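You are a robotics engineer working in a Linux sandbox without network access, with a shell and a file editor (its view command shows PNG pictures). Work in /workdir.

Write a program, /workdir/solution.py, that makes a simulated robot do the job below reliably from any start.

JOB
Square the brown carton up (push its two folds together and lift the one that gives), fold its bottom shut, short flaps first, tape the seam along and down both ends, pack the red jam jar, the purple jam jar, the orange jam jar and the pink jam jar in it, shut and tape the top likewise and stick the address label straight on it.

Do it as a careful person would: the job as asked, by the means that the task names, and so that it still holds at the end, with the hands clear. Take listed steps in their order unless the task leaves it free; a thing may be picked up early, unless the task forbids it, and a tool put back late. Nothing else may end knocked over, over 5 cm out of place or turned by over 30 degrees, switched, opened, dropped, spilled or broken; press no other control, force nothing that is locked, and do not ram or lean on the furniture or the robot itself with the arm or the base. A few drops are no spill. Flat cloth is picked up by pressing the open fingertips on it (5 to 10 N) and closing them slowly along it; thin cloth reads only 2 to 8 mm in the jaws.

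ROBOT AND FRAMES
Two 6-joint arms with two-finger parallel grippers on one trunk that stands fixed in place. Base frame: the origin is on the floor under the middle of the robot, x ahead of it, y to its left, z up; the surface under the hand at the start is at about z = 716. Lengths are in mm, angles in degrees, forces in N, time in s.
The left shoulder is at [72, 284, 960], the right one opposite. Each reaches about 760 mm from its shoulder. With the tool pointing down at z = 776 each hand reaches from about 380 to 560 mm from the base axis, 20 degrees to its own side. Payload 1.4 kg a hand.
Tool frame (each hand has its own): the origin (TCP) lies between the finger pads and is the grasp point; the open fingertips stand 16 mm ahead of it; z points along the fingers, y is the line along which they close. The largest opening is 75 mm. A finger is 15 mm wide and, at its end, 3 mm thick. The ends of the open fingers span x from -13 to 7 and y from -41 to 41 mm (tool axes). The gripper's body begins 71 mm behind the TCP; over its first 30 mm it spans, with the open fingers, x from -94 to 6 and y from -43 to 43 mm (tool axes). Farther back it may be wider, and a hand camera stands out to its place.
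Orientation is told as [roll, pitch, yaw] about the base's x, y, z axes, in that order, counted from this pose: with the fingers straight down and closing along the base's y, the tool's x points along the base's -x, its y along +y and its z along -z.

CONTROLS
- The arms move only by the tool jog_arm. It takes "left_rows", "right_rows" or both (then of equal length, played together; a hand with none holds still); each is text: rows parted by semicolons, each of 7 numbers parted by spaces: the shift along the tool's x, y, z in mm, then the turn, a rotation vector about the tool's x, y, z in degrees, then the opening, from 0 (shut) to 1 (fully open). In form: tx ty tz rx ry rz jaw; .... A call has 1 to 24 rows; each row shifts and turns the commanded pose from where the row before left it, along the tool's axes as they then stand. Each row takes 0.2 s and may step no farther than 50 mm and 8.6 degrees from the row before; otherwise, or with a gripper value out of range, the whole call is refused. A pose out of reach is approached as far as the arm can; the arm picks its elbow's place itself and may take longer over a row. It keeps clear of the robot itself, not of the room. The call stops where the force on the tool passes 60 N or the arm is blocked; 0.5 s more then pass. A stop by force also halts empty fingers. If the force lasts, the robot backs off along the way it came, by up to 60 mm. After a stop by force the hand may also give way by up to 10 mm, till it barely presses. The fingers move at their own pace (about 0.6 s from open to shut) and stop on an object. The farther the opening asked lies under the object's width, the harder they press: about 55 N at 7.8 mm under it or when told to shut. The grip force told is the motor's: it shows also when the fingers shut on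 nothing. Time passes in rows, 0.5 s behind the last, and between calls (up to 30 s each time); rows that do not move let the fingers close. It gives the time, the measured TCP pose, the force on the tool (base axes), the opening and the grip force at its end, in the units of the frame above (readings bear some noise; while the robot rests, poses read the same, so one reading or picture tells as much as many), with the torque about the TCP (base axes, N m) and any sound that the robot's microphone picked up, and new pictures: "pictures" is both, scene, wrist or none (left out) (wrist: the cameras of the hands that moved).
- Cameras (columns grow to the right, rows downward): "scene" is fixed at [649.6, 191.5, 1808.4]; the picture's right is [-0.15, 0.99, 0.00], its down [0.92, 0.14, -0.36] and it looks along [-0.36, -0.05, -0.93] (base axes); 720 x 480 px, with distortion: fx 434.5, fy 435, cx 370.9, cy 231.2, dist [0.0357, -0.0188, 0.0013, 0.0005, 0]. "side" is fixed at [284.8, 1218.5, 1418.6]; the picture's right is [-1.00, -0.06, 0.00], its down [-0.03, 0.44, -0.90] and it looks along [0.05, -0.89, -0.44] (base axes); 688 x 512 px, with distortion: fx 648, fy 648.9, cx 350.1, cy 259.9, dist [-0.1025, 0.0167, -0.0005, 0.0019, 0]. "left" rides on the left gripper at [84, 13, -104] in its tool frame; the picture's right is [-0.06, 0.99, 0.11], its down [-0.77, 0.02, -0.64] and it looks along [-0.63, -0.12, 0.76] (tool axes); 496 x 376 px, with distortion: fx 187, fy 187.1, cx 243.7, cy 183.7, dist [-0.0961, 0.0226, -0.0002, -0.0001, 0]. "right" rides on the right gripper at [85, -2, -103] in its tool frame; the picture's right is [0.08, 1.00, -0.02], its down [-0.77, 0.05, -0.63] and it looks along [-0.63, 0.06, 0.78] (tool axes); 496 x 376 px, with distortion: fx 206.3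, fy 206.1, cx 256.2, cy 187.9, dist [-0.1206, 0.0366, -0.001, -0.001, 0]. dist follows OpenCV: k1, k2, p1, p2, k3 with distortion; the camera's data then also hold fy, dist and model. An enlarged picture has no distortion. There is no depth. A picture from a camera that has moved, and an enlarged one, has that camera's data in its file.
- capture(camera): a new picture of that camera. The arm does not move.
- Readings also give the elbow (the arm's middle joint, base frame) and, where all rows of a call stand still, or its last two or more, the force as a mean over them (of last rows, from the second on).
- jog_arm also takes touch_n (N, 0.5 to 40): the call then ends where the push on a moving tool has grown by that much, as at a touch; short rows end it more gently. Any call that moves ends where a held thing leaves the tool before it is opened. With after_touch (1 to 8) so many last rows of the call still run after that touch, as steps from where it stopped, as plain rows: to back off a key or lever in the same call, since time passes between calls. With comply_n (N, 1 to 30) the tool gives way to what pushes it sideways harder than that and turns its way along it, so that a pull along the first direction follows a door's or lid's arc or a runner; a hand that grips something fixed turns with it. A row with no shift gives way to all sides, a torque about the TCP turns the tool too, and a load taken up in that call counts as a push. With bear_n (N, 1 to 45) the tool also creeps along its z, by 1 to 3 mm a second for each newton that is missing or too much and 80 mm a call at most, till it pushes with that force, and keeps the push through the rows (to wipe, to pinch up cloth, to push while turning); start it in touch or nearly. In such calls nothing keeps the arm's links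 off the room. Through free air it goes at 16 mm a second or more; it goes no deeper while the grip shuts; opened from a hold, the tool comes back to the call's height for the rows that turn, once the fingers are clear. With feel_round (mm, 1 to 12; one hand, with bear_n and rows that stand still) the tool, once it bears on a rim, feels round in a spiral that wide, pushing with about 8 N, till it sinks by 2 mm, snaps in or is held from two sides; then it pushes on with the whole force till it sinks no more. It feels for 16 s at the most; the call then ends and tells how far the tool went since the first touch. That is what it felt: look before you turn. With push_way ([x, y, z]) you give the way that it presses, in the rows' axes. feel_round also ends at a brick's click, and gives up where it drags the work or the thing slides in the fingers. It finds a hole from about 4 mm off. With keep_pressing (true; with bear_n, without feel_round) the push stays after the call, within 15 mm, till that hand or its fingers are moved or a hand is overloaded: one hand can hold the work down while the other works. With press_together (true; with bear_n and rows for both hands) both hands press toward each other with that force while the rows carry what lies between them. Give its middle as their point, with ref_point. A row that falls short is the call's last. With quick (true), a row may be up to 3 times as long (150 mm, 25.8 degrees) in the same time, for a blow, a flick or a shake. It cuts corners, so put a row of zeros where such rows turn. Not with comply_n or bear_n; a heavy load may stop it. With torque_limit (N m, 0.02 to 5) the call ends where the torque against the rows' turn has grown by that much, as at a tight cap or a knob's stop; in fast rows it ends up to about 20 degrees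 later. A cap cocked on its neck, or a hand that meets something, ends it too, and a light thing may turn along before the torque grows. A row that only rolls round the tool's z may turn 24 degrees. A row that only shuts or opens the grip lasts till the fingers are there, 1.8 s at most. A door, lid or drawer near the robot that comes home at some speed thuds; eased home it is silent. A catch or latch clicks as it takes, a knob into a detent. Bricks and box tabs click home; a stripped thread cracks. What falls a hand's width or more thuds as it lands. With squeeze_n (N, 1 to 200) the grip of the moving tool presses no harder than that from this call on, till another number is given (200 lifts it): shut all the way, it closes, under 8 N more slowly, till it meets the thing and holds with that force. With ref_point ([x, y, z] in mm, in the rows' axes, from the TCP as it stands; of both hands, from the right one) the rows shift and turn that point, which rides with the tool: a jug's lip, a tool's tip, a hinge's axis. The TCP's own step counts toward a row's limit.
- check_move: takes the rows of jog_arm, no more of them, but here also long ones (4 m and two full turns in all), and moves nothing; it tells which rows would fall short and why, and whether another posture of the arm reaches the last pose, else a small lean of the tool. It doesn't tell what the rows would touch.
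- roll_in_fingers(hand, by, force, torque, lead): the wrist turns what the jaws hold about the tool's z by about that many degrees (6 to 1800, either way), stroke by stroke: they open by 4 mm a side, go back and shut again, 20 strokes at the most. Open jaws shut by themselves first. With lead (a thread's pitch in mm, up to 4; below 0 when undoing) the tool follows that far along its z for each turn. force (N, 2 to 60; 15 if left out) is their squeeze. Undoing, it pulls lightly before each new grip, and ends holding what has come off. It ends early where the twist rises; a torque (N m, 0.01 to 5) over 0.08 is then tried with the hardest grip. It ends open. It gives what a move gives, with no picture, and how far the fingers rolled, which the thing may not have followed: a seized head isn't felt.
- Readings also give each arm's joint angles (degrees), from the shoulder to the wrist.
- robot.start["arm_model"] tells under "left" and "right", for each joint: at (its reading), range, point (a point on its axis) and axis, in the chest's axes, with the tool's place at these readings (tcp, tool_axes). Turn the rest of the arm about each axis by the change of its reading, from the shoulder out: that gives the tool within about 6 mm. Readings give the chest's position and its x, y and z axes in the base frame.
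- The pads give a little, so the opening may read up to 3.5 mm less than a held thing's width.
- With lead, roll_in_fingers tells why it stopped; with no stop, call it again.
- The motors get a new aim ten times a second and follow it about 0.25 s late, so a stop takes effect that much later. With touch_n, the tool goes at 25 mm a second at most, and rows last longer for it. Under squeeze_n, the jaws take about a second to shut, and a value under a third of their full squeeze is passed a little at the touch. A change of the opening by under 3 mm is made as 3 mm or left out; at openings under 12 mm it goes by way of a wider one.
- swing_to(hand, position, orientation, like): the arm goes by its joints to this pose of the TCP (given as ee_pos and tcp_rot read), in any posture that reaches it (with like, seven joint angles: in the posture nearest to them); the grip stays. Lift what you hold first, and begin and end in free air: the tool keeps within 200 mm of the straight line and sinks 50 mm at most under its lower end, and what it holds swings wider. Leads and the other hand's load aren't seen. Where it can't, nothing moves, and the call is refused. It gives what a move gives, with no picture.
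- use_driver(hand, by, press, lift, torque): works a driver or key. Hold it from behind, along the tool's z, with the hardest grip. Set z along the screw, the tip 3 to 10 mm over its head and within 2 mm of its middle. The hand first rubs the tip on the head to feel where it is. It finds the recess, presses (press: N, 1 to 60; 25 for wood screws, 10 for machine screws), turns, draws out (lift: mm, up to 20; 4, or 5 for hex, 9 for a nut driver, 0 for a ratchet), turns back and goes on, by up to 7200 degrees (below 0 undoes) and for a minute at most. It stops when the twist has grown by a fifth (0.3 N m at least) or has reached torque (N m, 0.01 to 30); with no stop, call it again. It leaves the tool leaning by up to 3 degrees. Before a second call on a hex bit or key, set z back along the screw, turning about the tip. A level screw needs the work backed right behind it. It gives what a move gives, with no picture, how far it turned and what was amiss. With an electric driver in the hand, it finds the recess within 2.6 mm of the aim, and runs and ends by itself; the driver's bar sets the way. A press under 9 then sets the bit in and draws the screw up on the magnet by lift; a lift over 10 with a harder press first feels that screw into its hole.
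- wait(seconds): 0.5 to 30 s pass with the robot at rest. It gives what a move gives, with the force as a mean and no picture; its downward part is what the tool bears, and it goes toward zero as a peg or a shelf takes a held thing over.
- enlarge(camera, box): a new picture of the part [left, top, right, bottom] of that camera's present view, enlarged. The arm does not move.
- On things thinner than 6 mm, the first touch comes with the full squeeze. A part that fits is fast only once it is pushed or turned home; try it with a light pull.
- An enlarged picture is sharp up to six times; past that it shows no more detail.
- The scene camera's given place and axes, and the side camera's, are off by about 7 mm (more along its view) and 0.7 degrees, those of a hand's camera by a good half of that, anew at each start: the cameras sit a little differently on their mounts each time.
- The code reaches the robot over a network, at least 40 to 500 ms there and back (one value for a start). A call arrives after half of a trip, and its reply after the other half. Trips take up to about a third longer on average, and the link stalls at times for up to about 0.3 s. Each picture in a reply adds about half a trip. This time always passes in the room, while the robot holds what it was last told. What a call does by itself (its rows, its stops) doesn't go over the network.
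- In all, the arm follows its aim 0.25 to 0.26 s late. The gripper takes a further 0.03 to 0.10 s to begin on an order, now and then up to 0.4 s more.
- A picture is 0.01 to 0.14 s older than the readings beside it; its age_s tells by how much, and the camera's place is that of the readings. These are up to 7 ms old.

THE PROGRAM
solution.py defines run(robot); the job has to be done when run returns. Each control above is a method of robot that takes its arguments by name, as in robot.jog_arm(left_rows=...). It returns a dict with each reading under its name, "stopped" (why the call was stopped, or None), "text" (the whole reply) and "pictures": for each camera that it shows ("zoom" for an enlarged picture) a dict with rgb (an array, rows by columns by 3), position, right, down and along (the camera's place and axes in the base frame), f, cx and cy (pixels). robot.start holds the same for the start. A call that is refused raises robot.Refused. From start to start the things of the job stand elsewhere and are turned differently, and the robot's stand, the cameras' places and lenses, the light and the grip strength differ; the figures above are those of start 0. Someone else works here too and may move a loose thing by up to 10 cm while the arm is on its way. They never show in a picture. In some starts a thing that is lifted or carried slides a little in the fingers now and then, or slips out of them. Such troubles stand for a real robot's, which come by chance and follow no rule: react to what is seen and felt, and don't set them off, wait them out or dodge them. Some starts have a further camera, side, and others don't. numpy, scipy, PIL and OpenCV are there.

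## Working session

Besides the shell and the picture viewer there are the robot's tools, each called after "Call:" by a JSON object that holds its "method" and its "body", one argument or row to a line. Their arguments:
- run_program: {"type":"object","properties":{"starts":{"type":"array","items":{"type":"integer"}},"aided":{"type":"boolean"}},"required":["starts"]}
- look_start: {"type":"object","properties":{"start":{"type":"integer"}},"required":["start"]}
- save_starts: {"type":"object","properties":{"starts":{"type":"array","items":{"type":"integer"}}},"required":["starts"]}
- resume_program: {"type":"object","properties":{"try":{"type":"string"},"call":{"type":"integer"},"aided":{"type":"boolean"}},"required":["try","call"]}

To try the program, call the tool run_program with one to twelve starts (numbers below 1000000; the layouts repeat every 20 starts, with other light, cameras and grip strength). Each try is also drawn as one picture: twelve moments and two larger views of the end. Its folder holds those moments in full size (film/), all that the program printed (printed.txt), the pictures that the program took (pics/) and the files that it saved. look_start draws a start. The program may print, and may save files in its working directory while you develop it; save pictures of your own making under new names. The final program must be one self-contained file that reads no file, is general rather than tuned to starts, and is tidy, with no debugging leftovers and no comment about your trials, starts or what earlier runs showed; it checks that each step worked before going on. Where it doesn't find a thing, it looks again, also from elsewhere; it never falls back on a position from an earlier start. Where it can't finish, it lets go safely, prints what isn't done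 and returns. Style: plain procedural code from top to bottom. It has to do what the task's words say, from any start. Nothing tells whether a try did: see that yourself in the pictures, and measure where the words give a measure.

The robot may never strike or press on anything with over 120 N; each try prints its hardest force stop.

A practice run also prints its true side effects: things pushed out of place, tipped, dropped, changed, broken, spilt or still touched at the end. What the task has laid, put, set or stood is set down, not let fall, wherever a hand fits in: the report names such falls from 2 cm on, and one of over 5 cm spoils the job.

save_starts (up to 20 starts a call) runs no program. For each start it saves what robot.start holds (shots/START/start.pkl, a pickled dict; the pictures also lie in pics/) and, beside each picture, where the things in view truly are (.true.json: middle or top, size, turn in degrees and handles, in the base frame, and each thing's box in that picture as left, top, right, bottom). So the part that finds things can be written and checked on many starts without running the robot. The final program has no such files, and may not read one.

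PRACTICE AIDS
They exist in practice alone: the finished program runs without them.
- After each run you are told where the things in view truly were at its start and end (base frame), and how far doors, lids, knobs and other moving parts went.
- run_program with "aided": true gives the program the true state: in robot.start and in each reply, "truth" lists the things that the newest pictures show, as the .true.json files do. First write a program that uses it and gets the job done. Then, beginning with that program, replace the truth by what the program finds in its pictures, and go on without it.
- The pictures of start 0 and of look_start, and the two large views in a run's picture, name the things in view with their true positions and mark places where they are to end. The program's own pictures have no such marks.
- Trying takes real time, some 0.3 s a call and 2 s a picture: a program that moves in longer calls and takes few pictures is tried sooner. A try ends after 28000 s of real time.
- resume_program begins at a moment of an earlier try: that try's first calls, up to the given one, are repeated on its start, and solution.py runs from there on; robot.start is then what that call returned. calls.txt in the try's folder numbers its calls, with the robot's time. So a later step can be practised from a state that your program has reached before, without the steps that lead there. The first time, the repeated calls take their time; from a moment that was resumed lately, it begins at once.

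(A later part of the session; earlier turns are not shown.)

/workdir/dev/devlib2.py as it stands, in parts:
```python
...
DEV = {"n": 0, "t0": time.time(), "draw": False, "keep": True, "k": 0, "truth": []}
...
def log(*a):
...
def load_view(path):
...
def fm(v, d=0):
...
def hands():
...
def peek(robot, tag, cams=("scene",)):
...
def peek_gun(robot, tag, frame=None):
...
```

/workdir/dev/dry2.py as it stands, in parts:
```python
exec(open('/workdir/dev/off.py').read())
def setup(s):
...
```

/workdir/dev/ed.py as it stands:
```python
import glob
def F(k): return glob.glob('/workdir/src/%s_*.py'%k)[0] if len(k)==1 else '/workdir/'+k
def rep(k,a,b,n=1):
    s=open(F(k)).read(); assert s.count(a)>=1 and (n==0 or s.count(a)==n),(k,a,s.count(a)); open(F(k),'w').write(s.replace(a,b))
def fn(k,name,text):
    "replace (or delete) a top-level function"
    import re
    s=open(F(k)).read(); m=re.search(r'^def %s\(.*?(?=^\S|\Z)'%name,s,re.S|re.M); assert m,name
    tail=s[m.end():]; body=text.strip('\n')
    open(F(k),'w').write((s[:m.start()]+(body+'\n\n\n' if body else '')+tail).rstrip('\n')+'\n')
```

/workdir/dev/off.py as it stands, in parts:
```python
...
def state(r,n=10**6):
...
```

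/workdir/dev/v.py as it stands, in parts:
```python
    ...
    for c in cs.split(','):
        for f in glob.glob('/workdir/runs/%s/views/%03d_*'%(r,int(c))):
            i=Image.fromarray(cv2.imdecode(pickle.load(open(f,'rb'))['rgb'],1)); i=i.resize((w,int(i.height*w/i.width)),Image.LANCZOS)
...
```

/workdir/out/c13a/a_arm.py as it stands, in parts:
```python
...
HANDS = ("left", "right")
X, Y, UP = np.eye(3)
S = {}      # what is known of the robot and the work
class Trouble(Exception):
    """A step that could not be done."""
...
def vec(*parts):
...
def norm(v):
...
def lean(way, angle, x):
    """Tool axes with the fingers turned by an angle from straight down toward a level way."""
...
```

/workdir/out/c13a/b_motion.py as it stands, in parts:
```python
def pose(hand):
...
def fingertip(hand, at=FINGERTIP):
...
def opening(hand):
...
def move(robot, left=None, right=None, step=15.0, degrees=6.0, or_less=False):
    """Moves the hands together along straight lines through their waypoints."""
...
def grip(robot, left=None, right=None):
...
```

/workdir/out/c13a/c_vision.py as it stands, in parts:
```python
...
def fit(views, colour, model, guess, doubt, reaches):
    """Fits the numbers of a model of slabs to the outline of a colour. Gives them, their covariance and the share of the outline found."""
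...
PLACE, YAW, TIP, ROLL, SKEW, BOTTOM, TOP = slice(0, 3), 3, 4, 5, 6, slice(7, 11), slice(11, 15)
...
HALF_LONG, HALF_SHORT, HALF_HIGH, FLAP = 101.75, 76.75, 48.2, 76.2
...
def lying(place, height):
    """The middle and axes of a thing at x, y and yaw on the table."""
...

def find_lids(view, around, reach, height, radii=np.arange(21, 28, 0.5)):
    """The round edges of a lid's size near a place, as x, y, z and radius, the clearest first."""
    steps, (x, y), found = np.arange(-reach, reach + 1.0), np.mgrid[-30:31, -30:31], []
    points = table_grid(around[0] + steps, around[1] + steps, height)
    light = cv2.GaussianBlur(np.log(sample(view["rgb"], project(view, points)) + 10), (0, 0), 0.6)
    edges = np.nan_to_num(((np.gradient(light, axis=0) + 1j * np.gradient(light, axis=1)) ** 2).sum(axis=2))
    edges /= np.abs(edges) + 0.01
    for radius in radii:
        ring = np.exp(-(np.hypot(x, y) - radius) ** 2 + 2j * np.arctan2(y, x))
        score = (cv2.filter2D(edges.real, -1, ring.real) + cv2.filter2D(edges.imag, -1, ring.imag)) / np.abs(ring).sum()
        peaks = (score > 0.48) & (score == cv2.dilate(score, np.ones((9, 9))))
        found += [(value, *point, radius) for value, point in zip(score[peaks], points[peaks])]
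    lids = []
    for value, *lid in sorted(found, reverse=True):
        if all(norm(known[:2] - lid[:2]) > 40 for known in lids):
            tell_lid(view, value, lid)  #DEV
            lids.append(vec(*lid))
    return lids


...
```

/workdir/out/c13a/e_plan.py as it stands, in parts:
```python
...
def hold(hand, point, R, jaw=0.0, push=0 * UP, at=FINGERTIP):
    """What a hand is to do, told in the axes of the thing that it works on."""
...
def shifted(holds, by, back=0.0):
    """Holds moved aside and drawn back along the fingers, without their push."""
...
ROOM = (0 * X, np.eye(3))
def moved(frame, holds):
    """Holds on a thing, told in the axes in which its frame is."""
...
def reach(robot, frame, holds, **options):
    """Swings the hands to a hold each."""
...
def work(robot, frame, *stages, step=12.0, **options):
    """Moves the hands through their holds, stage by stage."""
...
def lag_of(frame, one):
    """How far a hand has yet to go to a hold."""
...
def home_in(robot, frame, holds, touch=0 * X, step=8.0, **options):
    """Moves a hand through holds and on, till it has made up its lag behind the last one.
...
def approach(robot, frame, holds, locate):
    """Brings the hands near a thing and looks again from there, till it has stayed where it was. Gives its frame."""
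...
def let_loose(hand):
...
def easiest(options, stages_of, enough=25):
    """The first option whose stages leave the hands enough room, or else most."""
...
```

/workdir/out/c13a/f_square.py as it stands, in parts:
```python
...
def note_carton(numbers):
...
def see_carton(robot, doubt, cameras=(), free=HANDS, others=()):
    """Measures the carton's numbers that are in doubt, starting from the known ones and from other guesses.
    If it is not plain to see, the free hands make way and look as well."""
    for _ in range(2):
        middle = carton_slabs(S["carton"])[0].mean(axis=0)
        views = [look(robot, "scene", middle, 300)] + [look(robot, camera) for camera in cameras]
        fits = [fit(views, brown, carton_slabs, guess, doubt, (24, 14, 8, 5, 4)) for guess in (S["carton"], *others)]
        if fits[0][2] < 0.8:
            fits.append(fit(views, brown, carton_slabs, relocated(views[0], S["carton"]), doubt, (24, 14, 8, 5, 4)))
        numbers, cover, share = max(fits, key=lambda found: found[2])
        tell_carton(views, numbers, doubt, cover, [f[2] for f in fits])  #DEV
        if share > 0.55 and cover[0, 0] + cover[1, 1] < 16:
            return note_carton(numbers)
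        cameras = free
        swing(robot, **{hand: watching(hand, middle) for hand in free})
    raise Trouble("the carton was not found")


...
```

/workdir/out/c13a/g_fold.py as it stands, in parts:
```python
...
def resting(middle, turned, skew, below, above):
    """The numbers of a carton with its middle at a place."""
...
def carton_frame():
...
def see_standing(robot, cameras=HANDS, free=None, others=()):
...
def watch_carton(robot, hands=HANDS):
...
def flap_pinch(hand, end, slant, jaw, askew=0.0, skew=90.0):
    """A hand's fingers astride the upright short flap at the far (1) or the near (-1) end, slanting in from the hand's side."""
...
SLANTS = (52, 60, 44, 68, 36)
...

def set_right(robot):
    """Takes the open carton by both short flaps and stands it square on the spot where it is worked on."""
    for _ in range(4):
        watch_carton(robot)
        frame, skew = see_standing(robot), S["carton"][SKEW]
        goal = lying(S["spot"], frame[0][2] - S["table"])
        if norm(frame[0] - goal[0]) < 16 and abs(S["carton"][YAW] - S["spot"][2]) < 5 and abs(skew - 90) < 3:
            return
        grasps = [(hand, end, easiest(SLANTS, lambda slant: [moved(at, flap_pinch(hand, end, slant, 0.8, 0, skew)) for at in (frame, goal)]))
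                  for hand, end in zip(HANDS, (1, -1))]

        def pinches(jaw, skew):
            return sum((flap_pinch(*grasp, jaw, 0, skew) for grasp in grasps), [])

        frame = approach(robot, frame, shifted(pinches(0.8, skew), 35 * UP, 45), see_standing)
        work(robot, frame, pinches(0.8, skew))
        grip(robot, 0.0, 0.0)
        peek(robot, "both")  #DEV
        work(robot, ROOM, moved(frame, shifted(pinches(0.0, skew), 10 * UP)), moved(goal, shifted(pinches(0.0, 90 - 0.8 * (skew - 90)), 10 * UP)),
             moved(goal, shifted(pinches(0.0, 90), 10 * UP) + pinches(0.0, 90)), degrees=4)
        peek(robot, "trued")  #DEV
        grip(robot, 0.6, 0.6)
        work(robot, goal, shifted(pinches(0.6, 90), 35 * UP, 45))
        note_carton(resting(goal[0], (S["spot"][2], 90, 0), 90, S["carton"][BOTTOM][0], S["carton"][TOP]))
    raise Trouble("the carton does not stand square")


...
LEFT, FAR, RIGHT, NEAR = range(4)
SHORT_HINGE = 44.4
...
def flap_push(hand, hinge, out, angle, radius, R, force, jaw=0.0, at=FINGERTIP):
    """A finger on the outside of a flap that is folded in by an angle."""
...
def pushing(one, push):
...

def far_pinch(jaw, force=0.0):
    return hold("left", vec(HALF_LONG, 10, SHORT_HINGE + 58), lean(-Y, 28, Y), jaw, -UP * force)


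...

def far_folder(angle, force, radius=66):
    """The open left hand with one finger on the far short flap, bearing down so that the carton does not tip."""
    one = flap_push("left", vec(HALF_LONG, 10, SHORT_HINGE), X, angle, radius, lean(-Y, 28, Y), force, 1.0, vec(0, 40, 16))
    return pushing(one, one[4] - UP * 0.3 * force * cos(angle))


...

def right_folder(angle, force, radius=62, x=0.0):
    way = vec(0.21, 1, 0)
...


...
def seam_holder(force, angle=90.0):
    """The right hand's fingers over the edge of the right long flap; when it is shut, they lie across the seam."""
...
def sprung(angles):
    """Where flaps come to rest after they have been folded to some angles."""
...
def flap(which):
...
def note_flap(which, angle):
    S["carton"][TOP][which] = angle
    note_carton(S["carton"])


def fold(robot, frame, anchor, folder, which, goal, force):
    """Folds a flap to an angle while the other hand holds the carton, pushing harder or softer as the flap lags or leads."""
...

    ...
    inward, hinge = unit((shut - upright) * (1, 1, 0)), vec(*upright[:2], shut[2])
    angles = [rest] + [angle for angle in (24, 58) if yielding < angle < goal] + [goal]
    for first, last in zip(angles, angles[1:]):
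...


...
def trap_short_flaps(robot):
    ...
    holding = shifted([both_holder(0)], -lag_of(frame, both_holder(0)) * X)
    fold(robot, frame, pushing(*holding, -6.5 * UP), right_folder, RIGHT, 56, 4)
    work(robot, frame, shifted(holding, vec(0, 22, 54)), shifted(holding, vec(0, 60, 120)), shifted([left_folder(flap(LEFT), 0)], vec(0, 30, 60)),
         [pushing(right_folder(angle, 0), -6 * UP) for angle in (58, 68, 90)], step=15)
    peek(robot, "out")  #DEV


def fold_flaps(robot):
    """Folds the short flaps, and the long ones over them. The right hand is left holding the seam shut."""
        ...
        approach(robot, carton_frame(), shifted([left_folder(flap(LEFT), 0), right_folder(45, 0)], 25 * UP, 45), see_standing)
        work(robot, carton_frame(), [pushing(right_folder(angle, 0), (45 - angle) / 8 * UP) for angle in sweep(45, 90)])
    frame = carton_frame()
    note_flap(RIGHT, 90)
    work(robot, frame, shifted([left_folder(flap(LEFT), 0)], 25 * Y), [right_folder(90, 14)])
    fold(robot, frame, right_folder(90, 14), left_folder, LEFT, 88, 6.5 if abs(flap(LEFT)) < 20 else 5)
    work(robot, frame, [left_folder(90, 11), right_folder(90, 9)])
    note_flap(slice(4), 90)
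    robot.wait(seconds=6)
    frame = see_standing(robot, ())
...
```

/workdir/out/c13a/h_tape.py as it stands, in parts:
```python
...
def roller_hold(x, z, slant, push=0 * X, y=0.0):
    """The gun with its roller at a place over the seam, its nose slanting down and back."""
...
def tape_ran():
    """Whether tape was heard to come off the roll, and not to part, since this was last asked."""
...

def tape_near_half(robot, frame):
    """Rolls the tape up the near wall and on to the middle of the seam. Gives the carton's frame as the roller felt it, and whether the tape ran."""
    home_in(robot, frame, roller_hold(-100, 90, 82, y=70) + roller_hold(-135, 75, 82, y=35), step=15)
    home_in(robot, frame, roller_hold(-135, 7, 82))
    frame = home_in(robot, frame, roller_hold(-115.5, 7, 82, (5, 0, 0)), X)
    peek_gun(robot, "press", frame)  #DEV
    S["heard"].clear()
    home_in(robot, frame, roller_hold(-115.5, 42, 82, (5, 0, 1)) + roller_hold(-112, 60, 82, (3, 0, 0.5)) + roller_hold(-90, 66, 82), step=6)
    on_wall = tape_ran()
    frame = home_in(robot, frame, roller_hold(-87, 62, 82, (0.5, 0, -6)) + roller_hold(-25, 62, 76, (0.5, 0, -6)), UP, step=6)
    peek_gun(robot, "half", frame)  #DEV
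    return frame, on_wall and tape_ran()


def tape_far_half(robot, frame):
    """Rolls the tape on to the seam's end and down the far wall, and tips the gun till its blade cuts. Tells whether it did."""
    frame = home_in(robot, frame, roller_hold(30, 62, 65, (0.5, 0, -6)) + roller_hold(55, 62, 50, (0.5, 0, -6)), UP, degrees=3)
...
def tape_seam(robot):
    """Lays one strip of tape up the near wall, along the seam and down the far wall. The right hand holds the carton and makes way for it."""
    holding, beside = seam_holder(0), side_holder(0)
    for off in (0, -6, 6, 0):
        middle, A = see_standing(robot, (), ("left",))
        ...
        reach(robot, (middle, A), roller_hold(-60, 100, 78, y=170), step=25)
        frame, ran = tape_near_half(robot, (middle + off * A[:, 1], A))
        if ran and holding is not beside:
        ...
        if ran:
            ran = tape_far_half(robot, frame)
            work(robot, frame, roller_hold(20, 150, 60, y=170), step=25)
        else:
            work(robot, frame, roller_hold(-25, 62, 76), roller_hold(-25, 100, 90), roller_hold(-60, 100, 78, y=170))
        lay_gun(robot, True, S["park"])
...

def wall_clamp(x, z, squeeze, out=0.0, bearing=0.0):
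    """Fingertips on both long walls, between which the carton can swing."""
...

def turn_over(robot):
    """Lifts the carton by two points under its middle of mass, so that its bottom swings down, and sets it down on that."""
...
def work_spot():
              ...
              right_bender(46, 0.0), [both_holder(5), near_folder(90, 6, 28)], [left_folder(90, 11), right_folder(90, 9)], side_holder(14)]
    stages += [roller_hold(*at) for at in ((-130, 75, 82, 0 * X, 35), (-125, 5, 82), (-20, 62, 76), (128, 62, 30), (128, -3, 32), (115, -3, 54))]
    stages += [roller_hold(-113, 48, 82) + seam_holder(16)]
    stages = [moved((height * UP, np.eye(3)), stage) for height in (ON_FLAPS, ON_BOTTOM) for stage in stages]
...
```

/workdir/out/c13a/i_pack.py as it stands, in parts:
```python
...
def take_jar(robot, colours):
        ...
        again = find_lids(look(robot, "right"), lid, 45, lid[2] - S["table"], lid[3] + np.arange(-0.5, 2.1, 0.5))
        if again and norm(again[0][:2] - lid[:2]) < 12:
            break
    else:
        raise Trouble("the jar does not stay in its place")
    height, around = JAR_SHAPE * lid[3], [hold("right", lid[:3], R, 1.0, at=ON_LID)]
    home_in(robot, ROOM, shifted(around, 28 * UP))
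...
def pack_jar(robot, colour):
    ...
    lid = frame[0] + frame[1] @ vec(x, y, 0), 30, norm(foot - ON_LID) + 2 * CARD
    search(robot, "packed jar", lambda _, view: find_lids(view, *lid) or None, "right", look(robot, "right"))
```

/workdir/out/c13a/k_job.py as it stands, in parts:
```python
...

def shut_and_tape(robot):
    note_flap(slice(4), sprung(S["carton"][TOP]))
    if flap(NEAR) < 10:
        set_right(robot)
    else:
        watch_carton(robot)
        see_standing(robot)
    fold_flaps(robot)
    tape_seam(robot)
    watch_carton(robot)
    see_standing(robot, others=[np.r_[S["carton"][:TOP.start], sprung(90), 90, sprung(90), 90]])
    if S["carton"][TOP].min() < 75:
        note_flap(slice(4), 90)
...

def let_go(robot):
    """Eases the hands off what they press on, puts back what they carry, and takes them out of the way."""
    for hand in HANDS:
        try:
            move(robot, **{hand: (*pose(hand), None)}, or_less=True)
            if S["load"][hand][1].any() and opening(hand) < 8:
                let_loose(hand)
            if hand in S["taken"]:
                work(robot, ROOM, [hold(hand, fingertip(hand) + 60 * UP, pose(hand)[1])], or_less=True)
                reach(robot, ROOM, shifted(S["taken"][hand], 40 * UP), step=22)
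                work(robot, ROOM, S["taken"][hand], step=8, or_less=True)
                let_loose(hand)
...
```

```bash
cd /workdir && for s in 32 40; do grep -A3 -E "@ out \(.*g6" runs/087_start$s/log.txt | grep -i "lid " | cut -c1-80; done; grep -h -E "@ in |@ gripped" runs/087*/log.txt | cut -c1-150; grep -h -E "feeler" runs/087*/log.txt;  dev/l 087 545 32 | grep -v lag | cut -c1-180
```

```text
[318] lid  0.72 (443.4,-1.6,784.5,22.0) #0 ERR (-1,-3,2)
[354] lid  0.87 (483.4,-54.9,784.5,22.5) #1 ERR (0,-2,2)
[388] lid  0.51 (365.9,-45.0,784.5,22.5) #2 ERR (-0,-2,2)
[413] LID 0.52 (406.0,-106.2,784.5,23.0) #3 ERR (-1,-1,2)
[326] LID 0.49 (411.8,67.0,795.3,25.0) #0 ERR (1,-0,1)
[360] LID 0.60 (452.5,19.4,795.3,25.5) #1 ERR (-3,0,1)
[398] LID 0.52 (344.9,6.9,796.7,25.0) #2 ERR (-1,-0,3)
[424] LID 0.77 (383.5,-43.1,796.7,25.5) #3 ERR (-2,-0,3)
[300] @ gripped in hand #0 (-2,0,30) g47.9 F (-0,-0,0)
[311] @ in in hand #0 (-6,-1,28) (46,33,-11)t1 z7 g47.9 F (-0,-0,-1)
[335] @ gripped in hand #1 (1,3,32) g47.9 F (-0,-0,-1)
[346] @ in (45,33,-12)t0 z6 in hand #1 (-5,0,31) (47,-33,-11)t0 z5 g47.9 F (0,-0,-1)
[370] @ gripped in hand #2 (1,3,33) g47.7 F (-0,-0,-1)
[381] @ in (44,34,-13)t0 z5 (46,-33,-13)t0 z6 in hand #2 (2,-0,31) (-44,40,-12)t0 z6 g47.7 F (-0,0,-2)
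[397] @ gripped in hand #3 (0,4,32) g47.3 F (-0,-0,-0)
[408] @ in (44,34,-12)t0 z5 (46,-32,-12)t0 z5 (-45,41,-12)t0 z5 in hand #3 (-3,0,30) (-45,-34,-11)t1 z5 g47.3 F (0,-0,-2)
[308] @ gripped in hand #0 (-5,1,38) g52.2 F (-0,0,-3)
[321] @ in in hand #0 (-2,0,37) (45,37,-11)t0 z6 g52.2 F (0,1,-1)
[343] @ gripped in hand #1 (-7,2,39) g51.4 F (-0,-0,-2)
[355] @ in (44,37,-11)t0 z6 in hand #1 (-4,-0,38) (45,-28,-11)t0 z6 g51.4 F (1,-0,-2)
[379] @ gripped in hand #2 (-19,1,36) g51.8 F (-0,-0,-1)
[393] @ in (44,38,-11)t0 z6 (44,-28,-11)t0 z6 in hand #2 (-16,1,36) (-45,40,-6)t16 z2 g51.8 F (-0,2,-5)
[407] @ gripped in hand #3 (-6,2,38) g51.8 F (0,0,-0)
[419] @ in (44,37,-11)t0 z6 (45,-29,-11)t0 z6 (-45,32,-11)t0 z6 in hand #3 (-3,-0,38) (-46,-32,-11)t0 z6 g51.8 F (1,-0,-2)
[279] feeler (-1,-2,-3)
[270] feeler (-2,-1,-6)
[287] feeler (1,-4,-3)
== 32
[547] @ laid gun (301,371,741) y64 t0 g59.9 ['snap', 'rip', 'snap']
[552] see 3 (388,25,763) y30 sk92 (90,90,90,90)(90,90,90,90) (0.95,0.92) sd0.7 ERR (-1,-2,1) y1 sk0 (0,_,0,_)(0,0,1,0)
[552] ===== 12 put the tape gun back 1782
[557] gun (300.1,369.1,63.8) 0.87 0.79
[562] @ taken gun (306,376,771) y64 t4 in hand (9,-1,-6) g21.9 ['snap', 'rip', 'snap']
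[568] @ laid gun (493,163,741) y-4 t0 g59.9 ['snap', 'rip', 'snap']
[568] ===== 13 stick the label on 1819
[572] see 3 (388,25,763) y30 sk92 (90,90,90,90)(90,90,90,90) (0.94) sd0.7 ERR (-1,-2,1) y1 sk0 (0,_,0,_)(0,0,1,0)
[576] label (443.7,338.6,-8.2) 0.93 1.00
[576] label grasp (50,1) take 38: 20 lay (-1,34) 20
[579] label (443.8,338.6,-8.2) 0.82 1.00
[584] @ shut (453,339,798) y-1 t0 [787.0, 810.0] L(407,330,90) F(2,0,-3) g0 R(105,-628,320) F(0,1,2) g0
[587] @ up (457,338,879) y-2 t55 [834.0, 925.0] L(430,326,203) F(-4,-2,3) g0 R(105,-628,320) F(0,1,2) g0
[589] see 1 (388,25,763) y30 t89 r0 sk92 (90,90,90,90)(90,90,90,90) (1.00) sd1.3 ERR (-1,-2,1) y0 t-1 r0 sk0 (0,0,_,_)(0,0,1,0)
[592] @ over (26,1,84) y-1 t47 [861.0, 940.0] L(411,-11,223) F(0,0,0) g0 R(105,-628,320) F(0,1,2) g0
[594] @ laid (6,1,9) y-2 t1 [812.0, 838.0] L(442,7,117) F(1,-1,0) g0 R(105,-628,320) F(0,1,2) g0
[599] @ back (2,1,-1) y-2 t0 [812.0, 818.0] L(447,42,184) F(1,0,1) g11 R(387,-38,104) F(0,0,-6) g0
[610] see 1 (389,25,763) y29 t89 r0 sk92 (90,90,90,90)(90,90,90,90) (0.97) sd1.2 
[611] @ done (-2,21,51) y-1 t0 [812.0, 818.0] L(132,624,318) F(0,-1,2) g11 R(106,-629,323) F(0,0,1) g0
[612] label (410.5,-28.2,28.3) 0.90 0.95
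[612] ===== ALL DONE 1981
```

```bash
cd /workdir && python3 - <<'E'
exec(open('dev/ed.py').read())
# jars
rep('c','radii=np.arange(21, 28, 0.5)):','radii=np.arange(21, 28, 0.5), clearness=0.48):')
rep('c','(score > 0.48)','(score > clearness)')
rep('i','find_lids(view, *lid) or None','find_lids(view, *lid, clearness=0.38) or None')
rep('i','''        if again and norm(again[0][:2] - lid[:2]) < 12:
            break
    else:
        raise Trouble("the jar does not stay in its place")
''','''        if again and norm(again[0][:2] - lid[:2]) < 25:
            break
    else:
        raise Trouble("the jar does not stay in its place")
    # The hand's camera judges best across its view.
    lid[:2] += (R @ ((again[0] - lid)[:3] @ R * (0.5, 1, 0)))[:2]
''')
# taping
fn('h','tape_near_half','''
def tape_near_half(robot, frame):
    """Rolls the tape up the near wall and on to the middle of the seam.
    Gives the carton's frame as the roller felt it, and whether the tape ran on the wall and on the seam."""
    home_in(robot, frame, roller_hold(-100, 90, 76, y=70) + roller_hold(-135, 75, 74, y=35), step=15)
    home_in(robot, frame, roller_hold(-135, 45, 77, y=20) + roller_hold(-135, 8, 82))
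    frame = home_in(robot, frame, roller_hold(-115.5, 8, 82, (5, 0, 0)), X)
    peek_gun(robot, "press", frame)  #DEV
    S["heard"].clear()
    home_in(robot, frame, roller_hold(-115.5, 20, 82, (5.5, 0, 1)) + roller_hold(-115.5, 42, 80, (5, 0, 1))
            + roller_hold(-112, 60, 75, (3, 0, 0.5)) + roller_hold(-90, 66, 73), step=6)
    on_wall = tape_ran()
    frame = home_in(robot, frame, roller_hold(-87, 62, 74, (0.5, 0, -6)) + roller_hold(-28, 62, 76, (0.5, 0, -6)), UP, step=6)
    peek_gun(robot, "half", frame)  #DEV
    return frame, on_wall, tape_ran()
''')
rep('h','''    for off in (0, -6, 6, 0):''','''    for off in (0, 0, 6, -6):''')
rep('h','''        frame, ran = tape_near_half(robot, (middle + off * A[:, 1], A))''','''        frame, begun, ran = tape_near_half(robot, (middle + off * A[:, 1], A))''')
rep('h','''            ran = tape_far_half(robot, frame)
''','''            ran = tape_far_half(robot, frame) and begun
''')
rep('h','roller_hold(-25, 62, 76), roller_hold(-25, 100, 90)','roller_hold(-28, 62, 76), roller_hold(-28, 100, 90)')
rep('h','roller_hold(-113, 48, 82) + seam_holder(16)','roller_hold(-113, 48, 79) + seam_holder(16)')
rep('h','(-130, 75, 82, 0 * X, 35)','(-130, 75, 78, 0 * X, 35)')
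s=open(F('h')).read(); i=s.index('def wall_clamp'); j=s.index('def turn_over'); clamp=s[i:j]; open(F('h'),'w').write(s[:i]+s[j:])
# folding
fn('g','set_right',clamp+'''def move_by_flaps(robot, goal):
    """Takes the open carton by both short flaps, squares it and stands it at a goal."""
    frame, skew = carton_frame(), S["carton"][SKEW]
    grasps = [(hand, end, easiest(SLANTS, lambda slant: [moved(at, flap_pinch(hand, end, slant, 0.8, 0, skew)) for at in (frame, goal)]))
              for hand, end in zip(HANDS, (1, -1))]

    def pinches(jaw, skew):
        return sum((flap_pinch(*grasp, jaw, 0, skew) for grasp in grasps), [])

    frame = approach(robot, frame, shifted(pinches(0.8, skew), 35 * UP, 45), see_standing)
    work(robot, frame, pinches(0.8, skew))
    grip(robot, 0.0, 0.0)
    peek(robot, "both")  #DEV
    work(robot, ROOM, moved(frame, shifted(pinches(0.0, skew), 10 * UP)), moved(goal, shifted(pinches(0.0, 90 - 0.8 * (skew - 90)), 10 * UP)),
         moved(goal, shifted(pinches(0.0, 90), 10 * UP) + pinches(0.0, 90)), degrees=4)
    peek(robot, "trued")  #DEV
    grip(robot, 0.6, 0.6)
    work(robot, goal, shifted(pinches(0.6, 90), 35 * UP, 45))


def move_by_walls(robot, goal):
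    reach(robot, carton_frame(), wall_clamp(0, 30, 0, 40))
    work(robot, carton_frame(), wall_clamp(0, 10, 0, 15), wall_clamp(0, 10, 0), wall_clamp(0, 10, 4))
    work(robot, goal, wall_clamp(0, 10, 4), wall_clamp(0, 10, 0), wall_clamp(0, 30, 0, 40))


def set_right(robot):
    """Stands the carton square on the spot where it is worked on."""
    for _ in range(4):
        watch_carton(robot)
        middle, upright = see_standing(robot)[0], flap(NEAR) < 10
        goal = lying(S["spot"], middle[2] - S["table"])
        off = max(norm(middle - goal[0]) / 16, abs(S["carton"][YAW] - S["spot"][2]) / 5, upright * abs(S["carton"][SKEW] - 90) / 3)
        if off < (1 if upright else 1.5):
            return
        (move_by_flaps if upright else move_by_walls)(robot, goal)
        note_carton(resting(goal[0], (S["spot"][2], 90, 0), 90, S["carton"][BOTTOM][0], S["carton"][TOP]))
    raise Trouble("the carton does not stand square")
''')
fn('g','right_folder','''
def right_folder(angle, force, radius=50, x=0.0):
    way = vec(0.3, 1, 0)
    return bearing_down(flap_push("right", vec(x, -HALF_SHORT, HALF_HIGH), -Y, angle, radius, lean(way, 39, way), force))
''')
fn('g','far_folder','''
def far_folder(angle, force, radius=66):
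    """The open left hand with one finger on the far short flap."""
    return bearing_down(flap_push("left", vec(HALF_LONG, 10, SHORT_HINGE), X, angle, radius, lean(-Y, 28, Y), force, 1.0, vec(0, 40, 16)))
''')
rep('g','''def far_pinch(''','''def bearing_down(one):
    """A hold whose push also bears down a little, so that the carton neither tips nor slides."""
    return pushing(one, one[4] - 0.3 * norm(one[4][:2]) * UP)


def far_pinch(''')
rep('g','''    S["carton"][TOP][which] = angle
''','''    S["carton"][TOP][which] = angle
    S["creased"] = np.maximum(S["creased"], S["carton"][TOP])
''')
rep('g','right_folder, RIGHT, 56, 4)','right_folder, RIGHT, 66, 6)')
rep('g','''         [pushing(right_folder(angle, 0), -6 * UP) for angle in (58, 68, 90)], step=15)
    peek(robot, "out")  #DEV
''','''         [pushing(right_folder(angle, 0), -force * UP) for angle, force in ((68, 8), (76, 9), (90, 10))], step=15)
    peek(robot, "out")  #DEV
''')
rep('g','''    frame = carton_frame()
    note_flap(RIGHT, 90)
''','''    frame = carton_frame()
    log("flat", fm(lag_of(frame, right_folder(90, 0))))  #DEV
    if abs(lag_of(frame, right_folder(90, 0))[2]) > 12:
        raise Trouble("the long flap has slipped from the finger")
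    note_flap(RIGHT, 90)
''')
rep('g','(45 - angle) / 8 * UP','(45 - angle) / 4.5 * UP')
rep('g','[angle for angle in (24, 58) if yielding < angle < goal]','[angle for angle in (24, 58) if yielding < angle < goal - 15]')
fn('k','shut_and_tape','''
def shut_and_tape(robot):
    S.setdefault("creased", S["carton"][TOP].copy())
    if S["creased"].min() < 75 or not is_shut(robot):
        note_flap(slice(4), sprung(S["creased"]))
    set_right(robot)
    fold_flaps(robot)
    tape_seam(robot)
    if not is_shut(robot):
        raise Trouble("the flaps are not shut")
    del S["creased"]
''')
rep('g','''def fold(robot''','''def is_shut(robot):
    """Whether the flaps, all folded by now, stay down without the hands."""
    note_flap(slice(4), (sprung(90), 90, sprung(90), 90))
    watch_carton(robot)
    see_standing(robot, others=[np.r_[S["carton"][:TOP.start], np.full(4, 90)]])
    return S["carton"][TOP].min() > 75


def fold(robot''')
fn('k','let_go','''
def let_go(robot):
    """Eases the hands off what they press on, puts back what they carry, and takes them out of the way."""
    for hand in sorted(HANDS, key=lambda hand: hand in S["taken"]):
        for _ in range(2):
            try:
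                clear_hand(robot, hand)
                break
            except (Trouble, robot.Refused) as trouble:
                print("The %s hand could not be cleared: %s." % (hand, trouble))
''')
rep('k','''def let_go(robot):
    """Eases the hands off what they press on, puts back what they carry, and takes them out of the way."""
''','''def clear_hand(robot, hand):
    """Eases a hand off what it presses on, puts back what it carries, and draws it away."""
    move(robot, **{hand: (*pose(hand), None)}, or_less=True)
    if S["load"][hand][1].any() and opening(hand) < 8:
        let_loose(hand)
    if hand in S["taken"]:
        work(robot, ROOM, [hold(hand, fingertip(hand) + 60 * UP, pose(hand)[1])], or_less=True)
        reach(robot, ROOM, shifted(S["taken"][hand], 40 * UP), step=22)
        work(robot, ROOM, S["taken"][hand], step=8, or_less=True)
        let_loose(hand)
    free = [hold(hand, fingertip(hand), pose(hand)[1], min(opening(hand) / 75 + 0.25, 1.0))]
    work(robot, ROOM, free, free, free, shifted(free, 40 * UP, 30), shifted(free, 100 * UP, 30), or_less=True)


def let_go(robot):
''')
s=open('dev/whole.txt').read()
s=s.replace('check_label=lambda r:None','check_label=lambda r:None\nis_shut=lambda r: watch_carton(r) or True').replace('|feeler','|feeler|flat \\(')
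open('dev/whole.txt','w').write(s)
E
dev/dr dev/whole.txt 430 | sed 's/park[^|]*|/|/; s/|rea.*|sta[^|]*//'
```

```text
0 22s |loo spot (410,20,36) 25 |shu |tur [111]~lean l 18 |shu |ret g82 |sti
1 22s |loo spot (430,-40,28) 30 |shu |tur |shu |ret g26 |sti
2 26s |loo spot (440,-10,32) 28 |shu |tur |shu |ret g135 |sti
3 27s |loo spot (410,-30,36) 30 |shu |tur |shu |ret g86 |sti
4 17s |loo spot (410,-40,32) 30 |shu |tur |shu |ret g114 |sti
5 30s |loo spot (420,10,32) 30 |shu |tur |shu |ret g162 |sti
6 18s |loo spot (430,-40,28) 30 |shu |tur |shu |ret g173 |sti
7 17s |loo spot (430,-40,28) 30 |shu |tur |shu |ret g49 |sti
8 25s |loo spot (420,-40,32) 30 |shu |tur |shu |ret g151 |sti
9 24s |loo spot (430,-40,28) 30 |shu |tur |shu |ret g121 |sti
10 28s |loo spot (400,80,40) 28 |shu |tur [106]~lean l 19 |shu |ret g116 |sti
11 34s |loo spot (390,-60,40) 21 |shu [85]HANDS -16 [85]ARMS 9 [86]HANDS -16 |tur [107]~lean l 19 |shu |ret g79 |sti
12 17s |loo spot (430,-40,28) 30 |shu |tur |shu |ret g13 |sti
13 21s |loo spot (400,20,40) 30 |shu |tur [109]~lean l 20 |shu |ret g90 |sti
14 19s |loo spot (450,-20,32) 30 |shu |tur |shu |ret g34 |sti
15 18s |loo spot (450,-10,32) 27 |shu [83]ARMS 8 [84]ARMS 8 |tur |shu |ret g108 |sti
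16 17s |loo spot (440,-30,32) 30 |shu |tur |shu |ret g49 |sti
17 17s |loo spot (420,-40,28) 30 |shu |tur |shu |ret g49 |sti
18 26s |loo spot (420,-40,32) 30 |shu |tur |shu |ret g129 |sti
19 31s |loo spot (450,30,32) 30 |shu |tur |shu |ret g154 |sti
```

```bash
cd /workdir && sed -n '/^def fit/,/^def [a-z_]*(.*):$/p' src/c_vision.py; cat > /tmp/a.py <<'E'
exec(open('/workdir/dev/off.py').read())
for r,n in (('087/32',552),('087/32',262),('087/34',253),('087/40',270)):
    state(r,n); vs=[load_view(f) for k in (n-2,n-1,n) for f in glob.glob('/workdir/runs/%s/views/%03d_*'%(r.replace('/','_start'),k))]
    taped = S["carton"][BOTTOM][0] > 45
    doubt = np.r_[20, 20, 1.0 * taped, 10, 1.5 * taped, 0, 1 if taped else 12, np.zeros(4), np.full(4, 4)]
    for top in ((90,)*4,(53,90,53,90),(53,90,90,90),(90,90,53,90)):
        x,c,sh=fit(vs,brown,carton_slabs,np.r_[S["carton"][:TOP.start],top],doubt,(24,14,8,5,4)); print(r,n,[v['camera'][0] for v in vs],fm(x[TOP]),'%.2f'%sh)
E
python3 /tmp/a.py
```

```text
def fit(views, colour, model, guess, doubt, reaches):
    """Fits the numbers of a model of slabs to the outline of a colour. Gives them, their covariance and the share of the outline found."""
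    numbers, free = guess.astype(float), np.flatnonzero(doubt)
    for reach in reaches:
        marks = [outline_marks(view, colour, model(numbers), reach) for view in views]

        def misses(trial):
            slabs = model(trial)
            return np.concatenate([misfit(view, slabs, found) for view, found in zip(views, marks)])

        miss = misses(numbers)
        slopes = np.column_stack([misses(numbers + 0.1 * np.eye(len(guess))[k]) - miss for k in free]) / 0.1
        seen = np.isfinite(slopes).all(axis=1)
        miss, slopes, change = miss[seen], slopes[seen], np.zeros(len(free))
        for width in (reach, reach / 2, reach / 3, reach / 4, reach / 4):
            weighted = slopes.T / (1 + ((miss + slopes @ change) / width) ** 2) ** 2 / (2 + reach)
            cover = np.linalg.inv(weighted @ slopes + np.diag(1 / doubt[free] ** 2))
            change = -cover @ (weighted @ miss + (numbers - guess)[free] / doubt[free] ** 2)
        numbers[free] += change
    draw_fit(views, model(numbers), marks)  #DEV
    return numbers, cover, (np.abs(miss + slopes @ change) < 2.5).sum() / max(len(seen), 12)


# ---------------------------------------------------------------- the carton

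# The carton's numbers: the middle of its front wall, its turn (yaw, tip, roll), the angle between its walls,
# and the angles of the bottom flaps and the top flaps on the front, right, back and left wall.
PLACE, YAW, TIP, ROLL, SKEW, BOTTOM, TOP = slice(0, 3), 3, 4, 5, 6, slice(7, 11), slice(11, 15)
CARD = 3.5
HALF_LONG, HALF_SHORT, HALF_HIGH, FLAP = 101.75, 76.75, 48.2, 76.2


def carton_axes(numbers):
087/32 552 ['s', 'l', 'r'] (90,90,90,90) 0.95
087/32 552 ['s', 'l', 'r'] (53,90,53,90) 0.92
087/32 552 ['s', 'l', 'r'] (53,90,90,90) 0.96
087/32 552 ['s', 'l', 'r'] (90,90,53,90) 0.91
087/32 262 ['s', 'l', 'r'] (90,90,90,90) 0.92
087/32 262 ['s', 'l', 'r'] (53,90,58,90) 0.81
087/32 262 ['s', 'l', 'r'] (53,90,90,90) 0.91
087/32 262 ['s', 'l', 'r'] (90,90,58,90) 0.82
087/34 253 ['s', 'l', 'r'] (90,90,90,90) 0.93
087/34 253 ['s', 'l', 'r'] (53,90,53,90) 0.81
087/34 253 ['s', 'l', 'r'] (53,90,90,90) 0.86
087/34 253 ['s', 'l', 'r'] (90,90,53,90) 0.83
087/40 270 ['s', 'l', 'r'] (90,90,90,90) 0.97
087/40 270 ['s', 'l', 'r'] (53,90,54,90) 0.89
087/40 270 ['s', 'l', 'r'] (53,90,90,90) 0.90
087/40 270 ['s', 'l', 'r'] (90,90,54,90) 0.91
```

```bash
cd /workdir && python3 - <<'E'
exec(open('dev/ed.py').read())
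rep('f','max(fits, key=lambda found: found[2])','max(fits, key=lambda found: found[2] + 0.05 * (found is fits[0]))')
rep('g','''    note_flap(slice(4), (sprung(90), 90, sprung(90), 90))
''','''    note_flap(slice(4), 90)
''')
rep('g','''S["carton"][:TOP.start], np.full(4, 90)]''','''S["carton"][:TOP.start], sprung(90), 90, sprung(90), 90]''')
E
./mk
```

```text
(no output)
```

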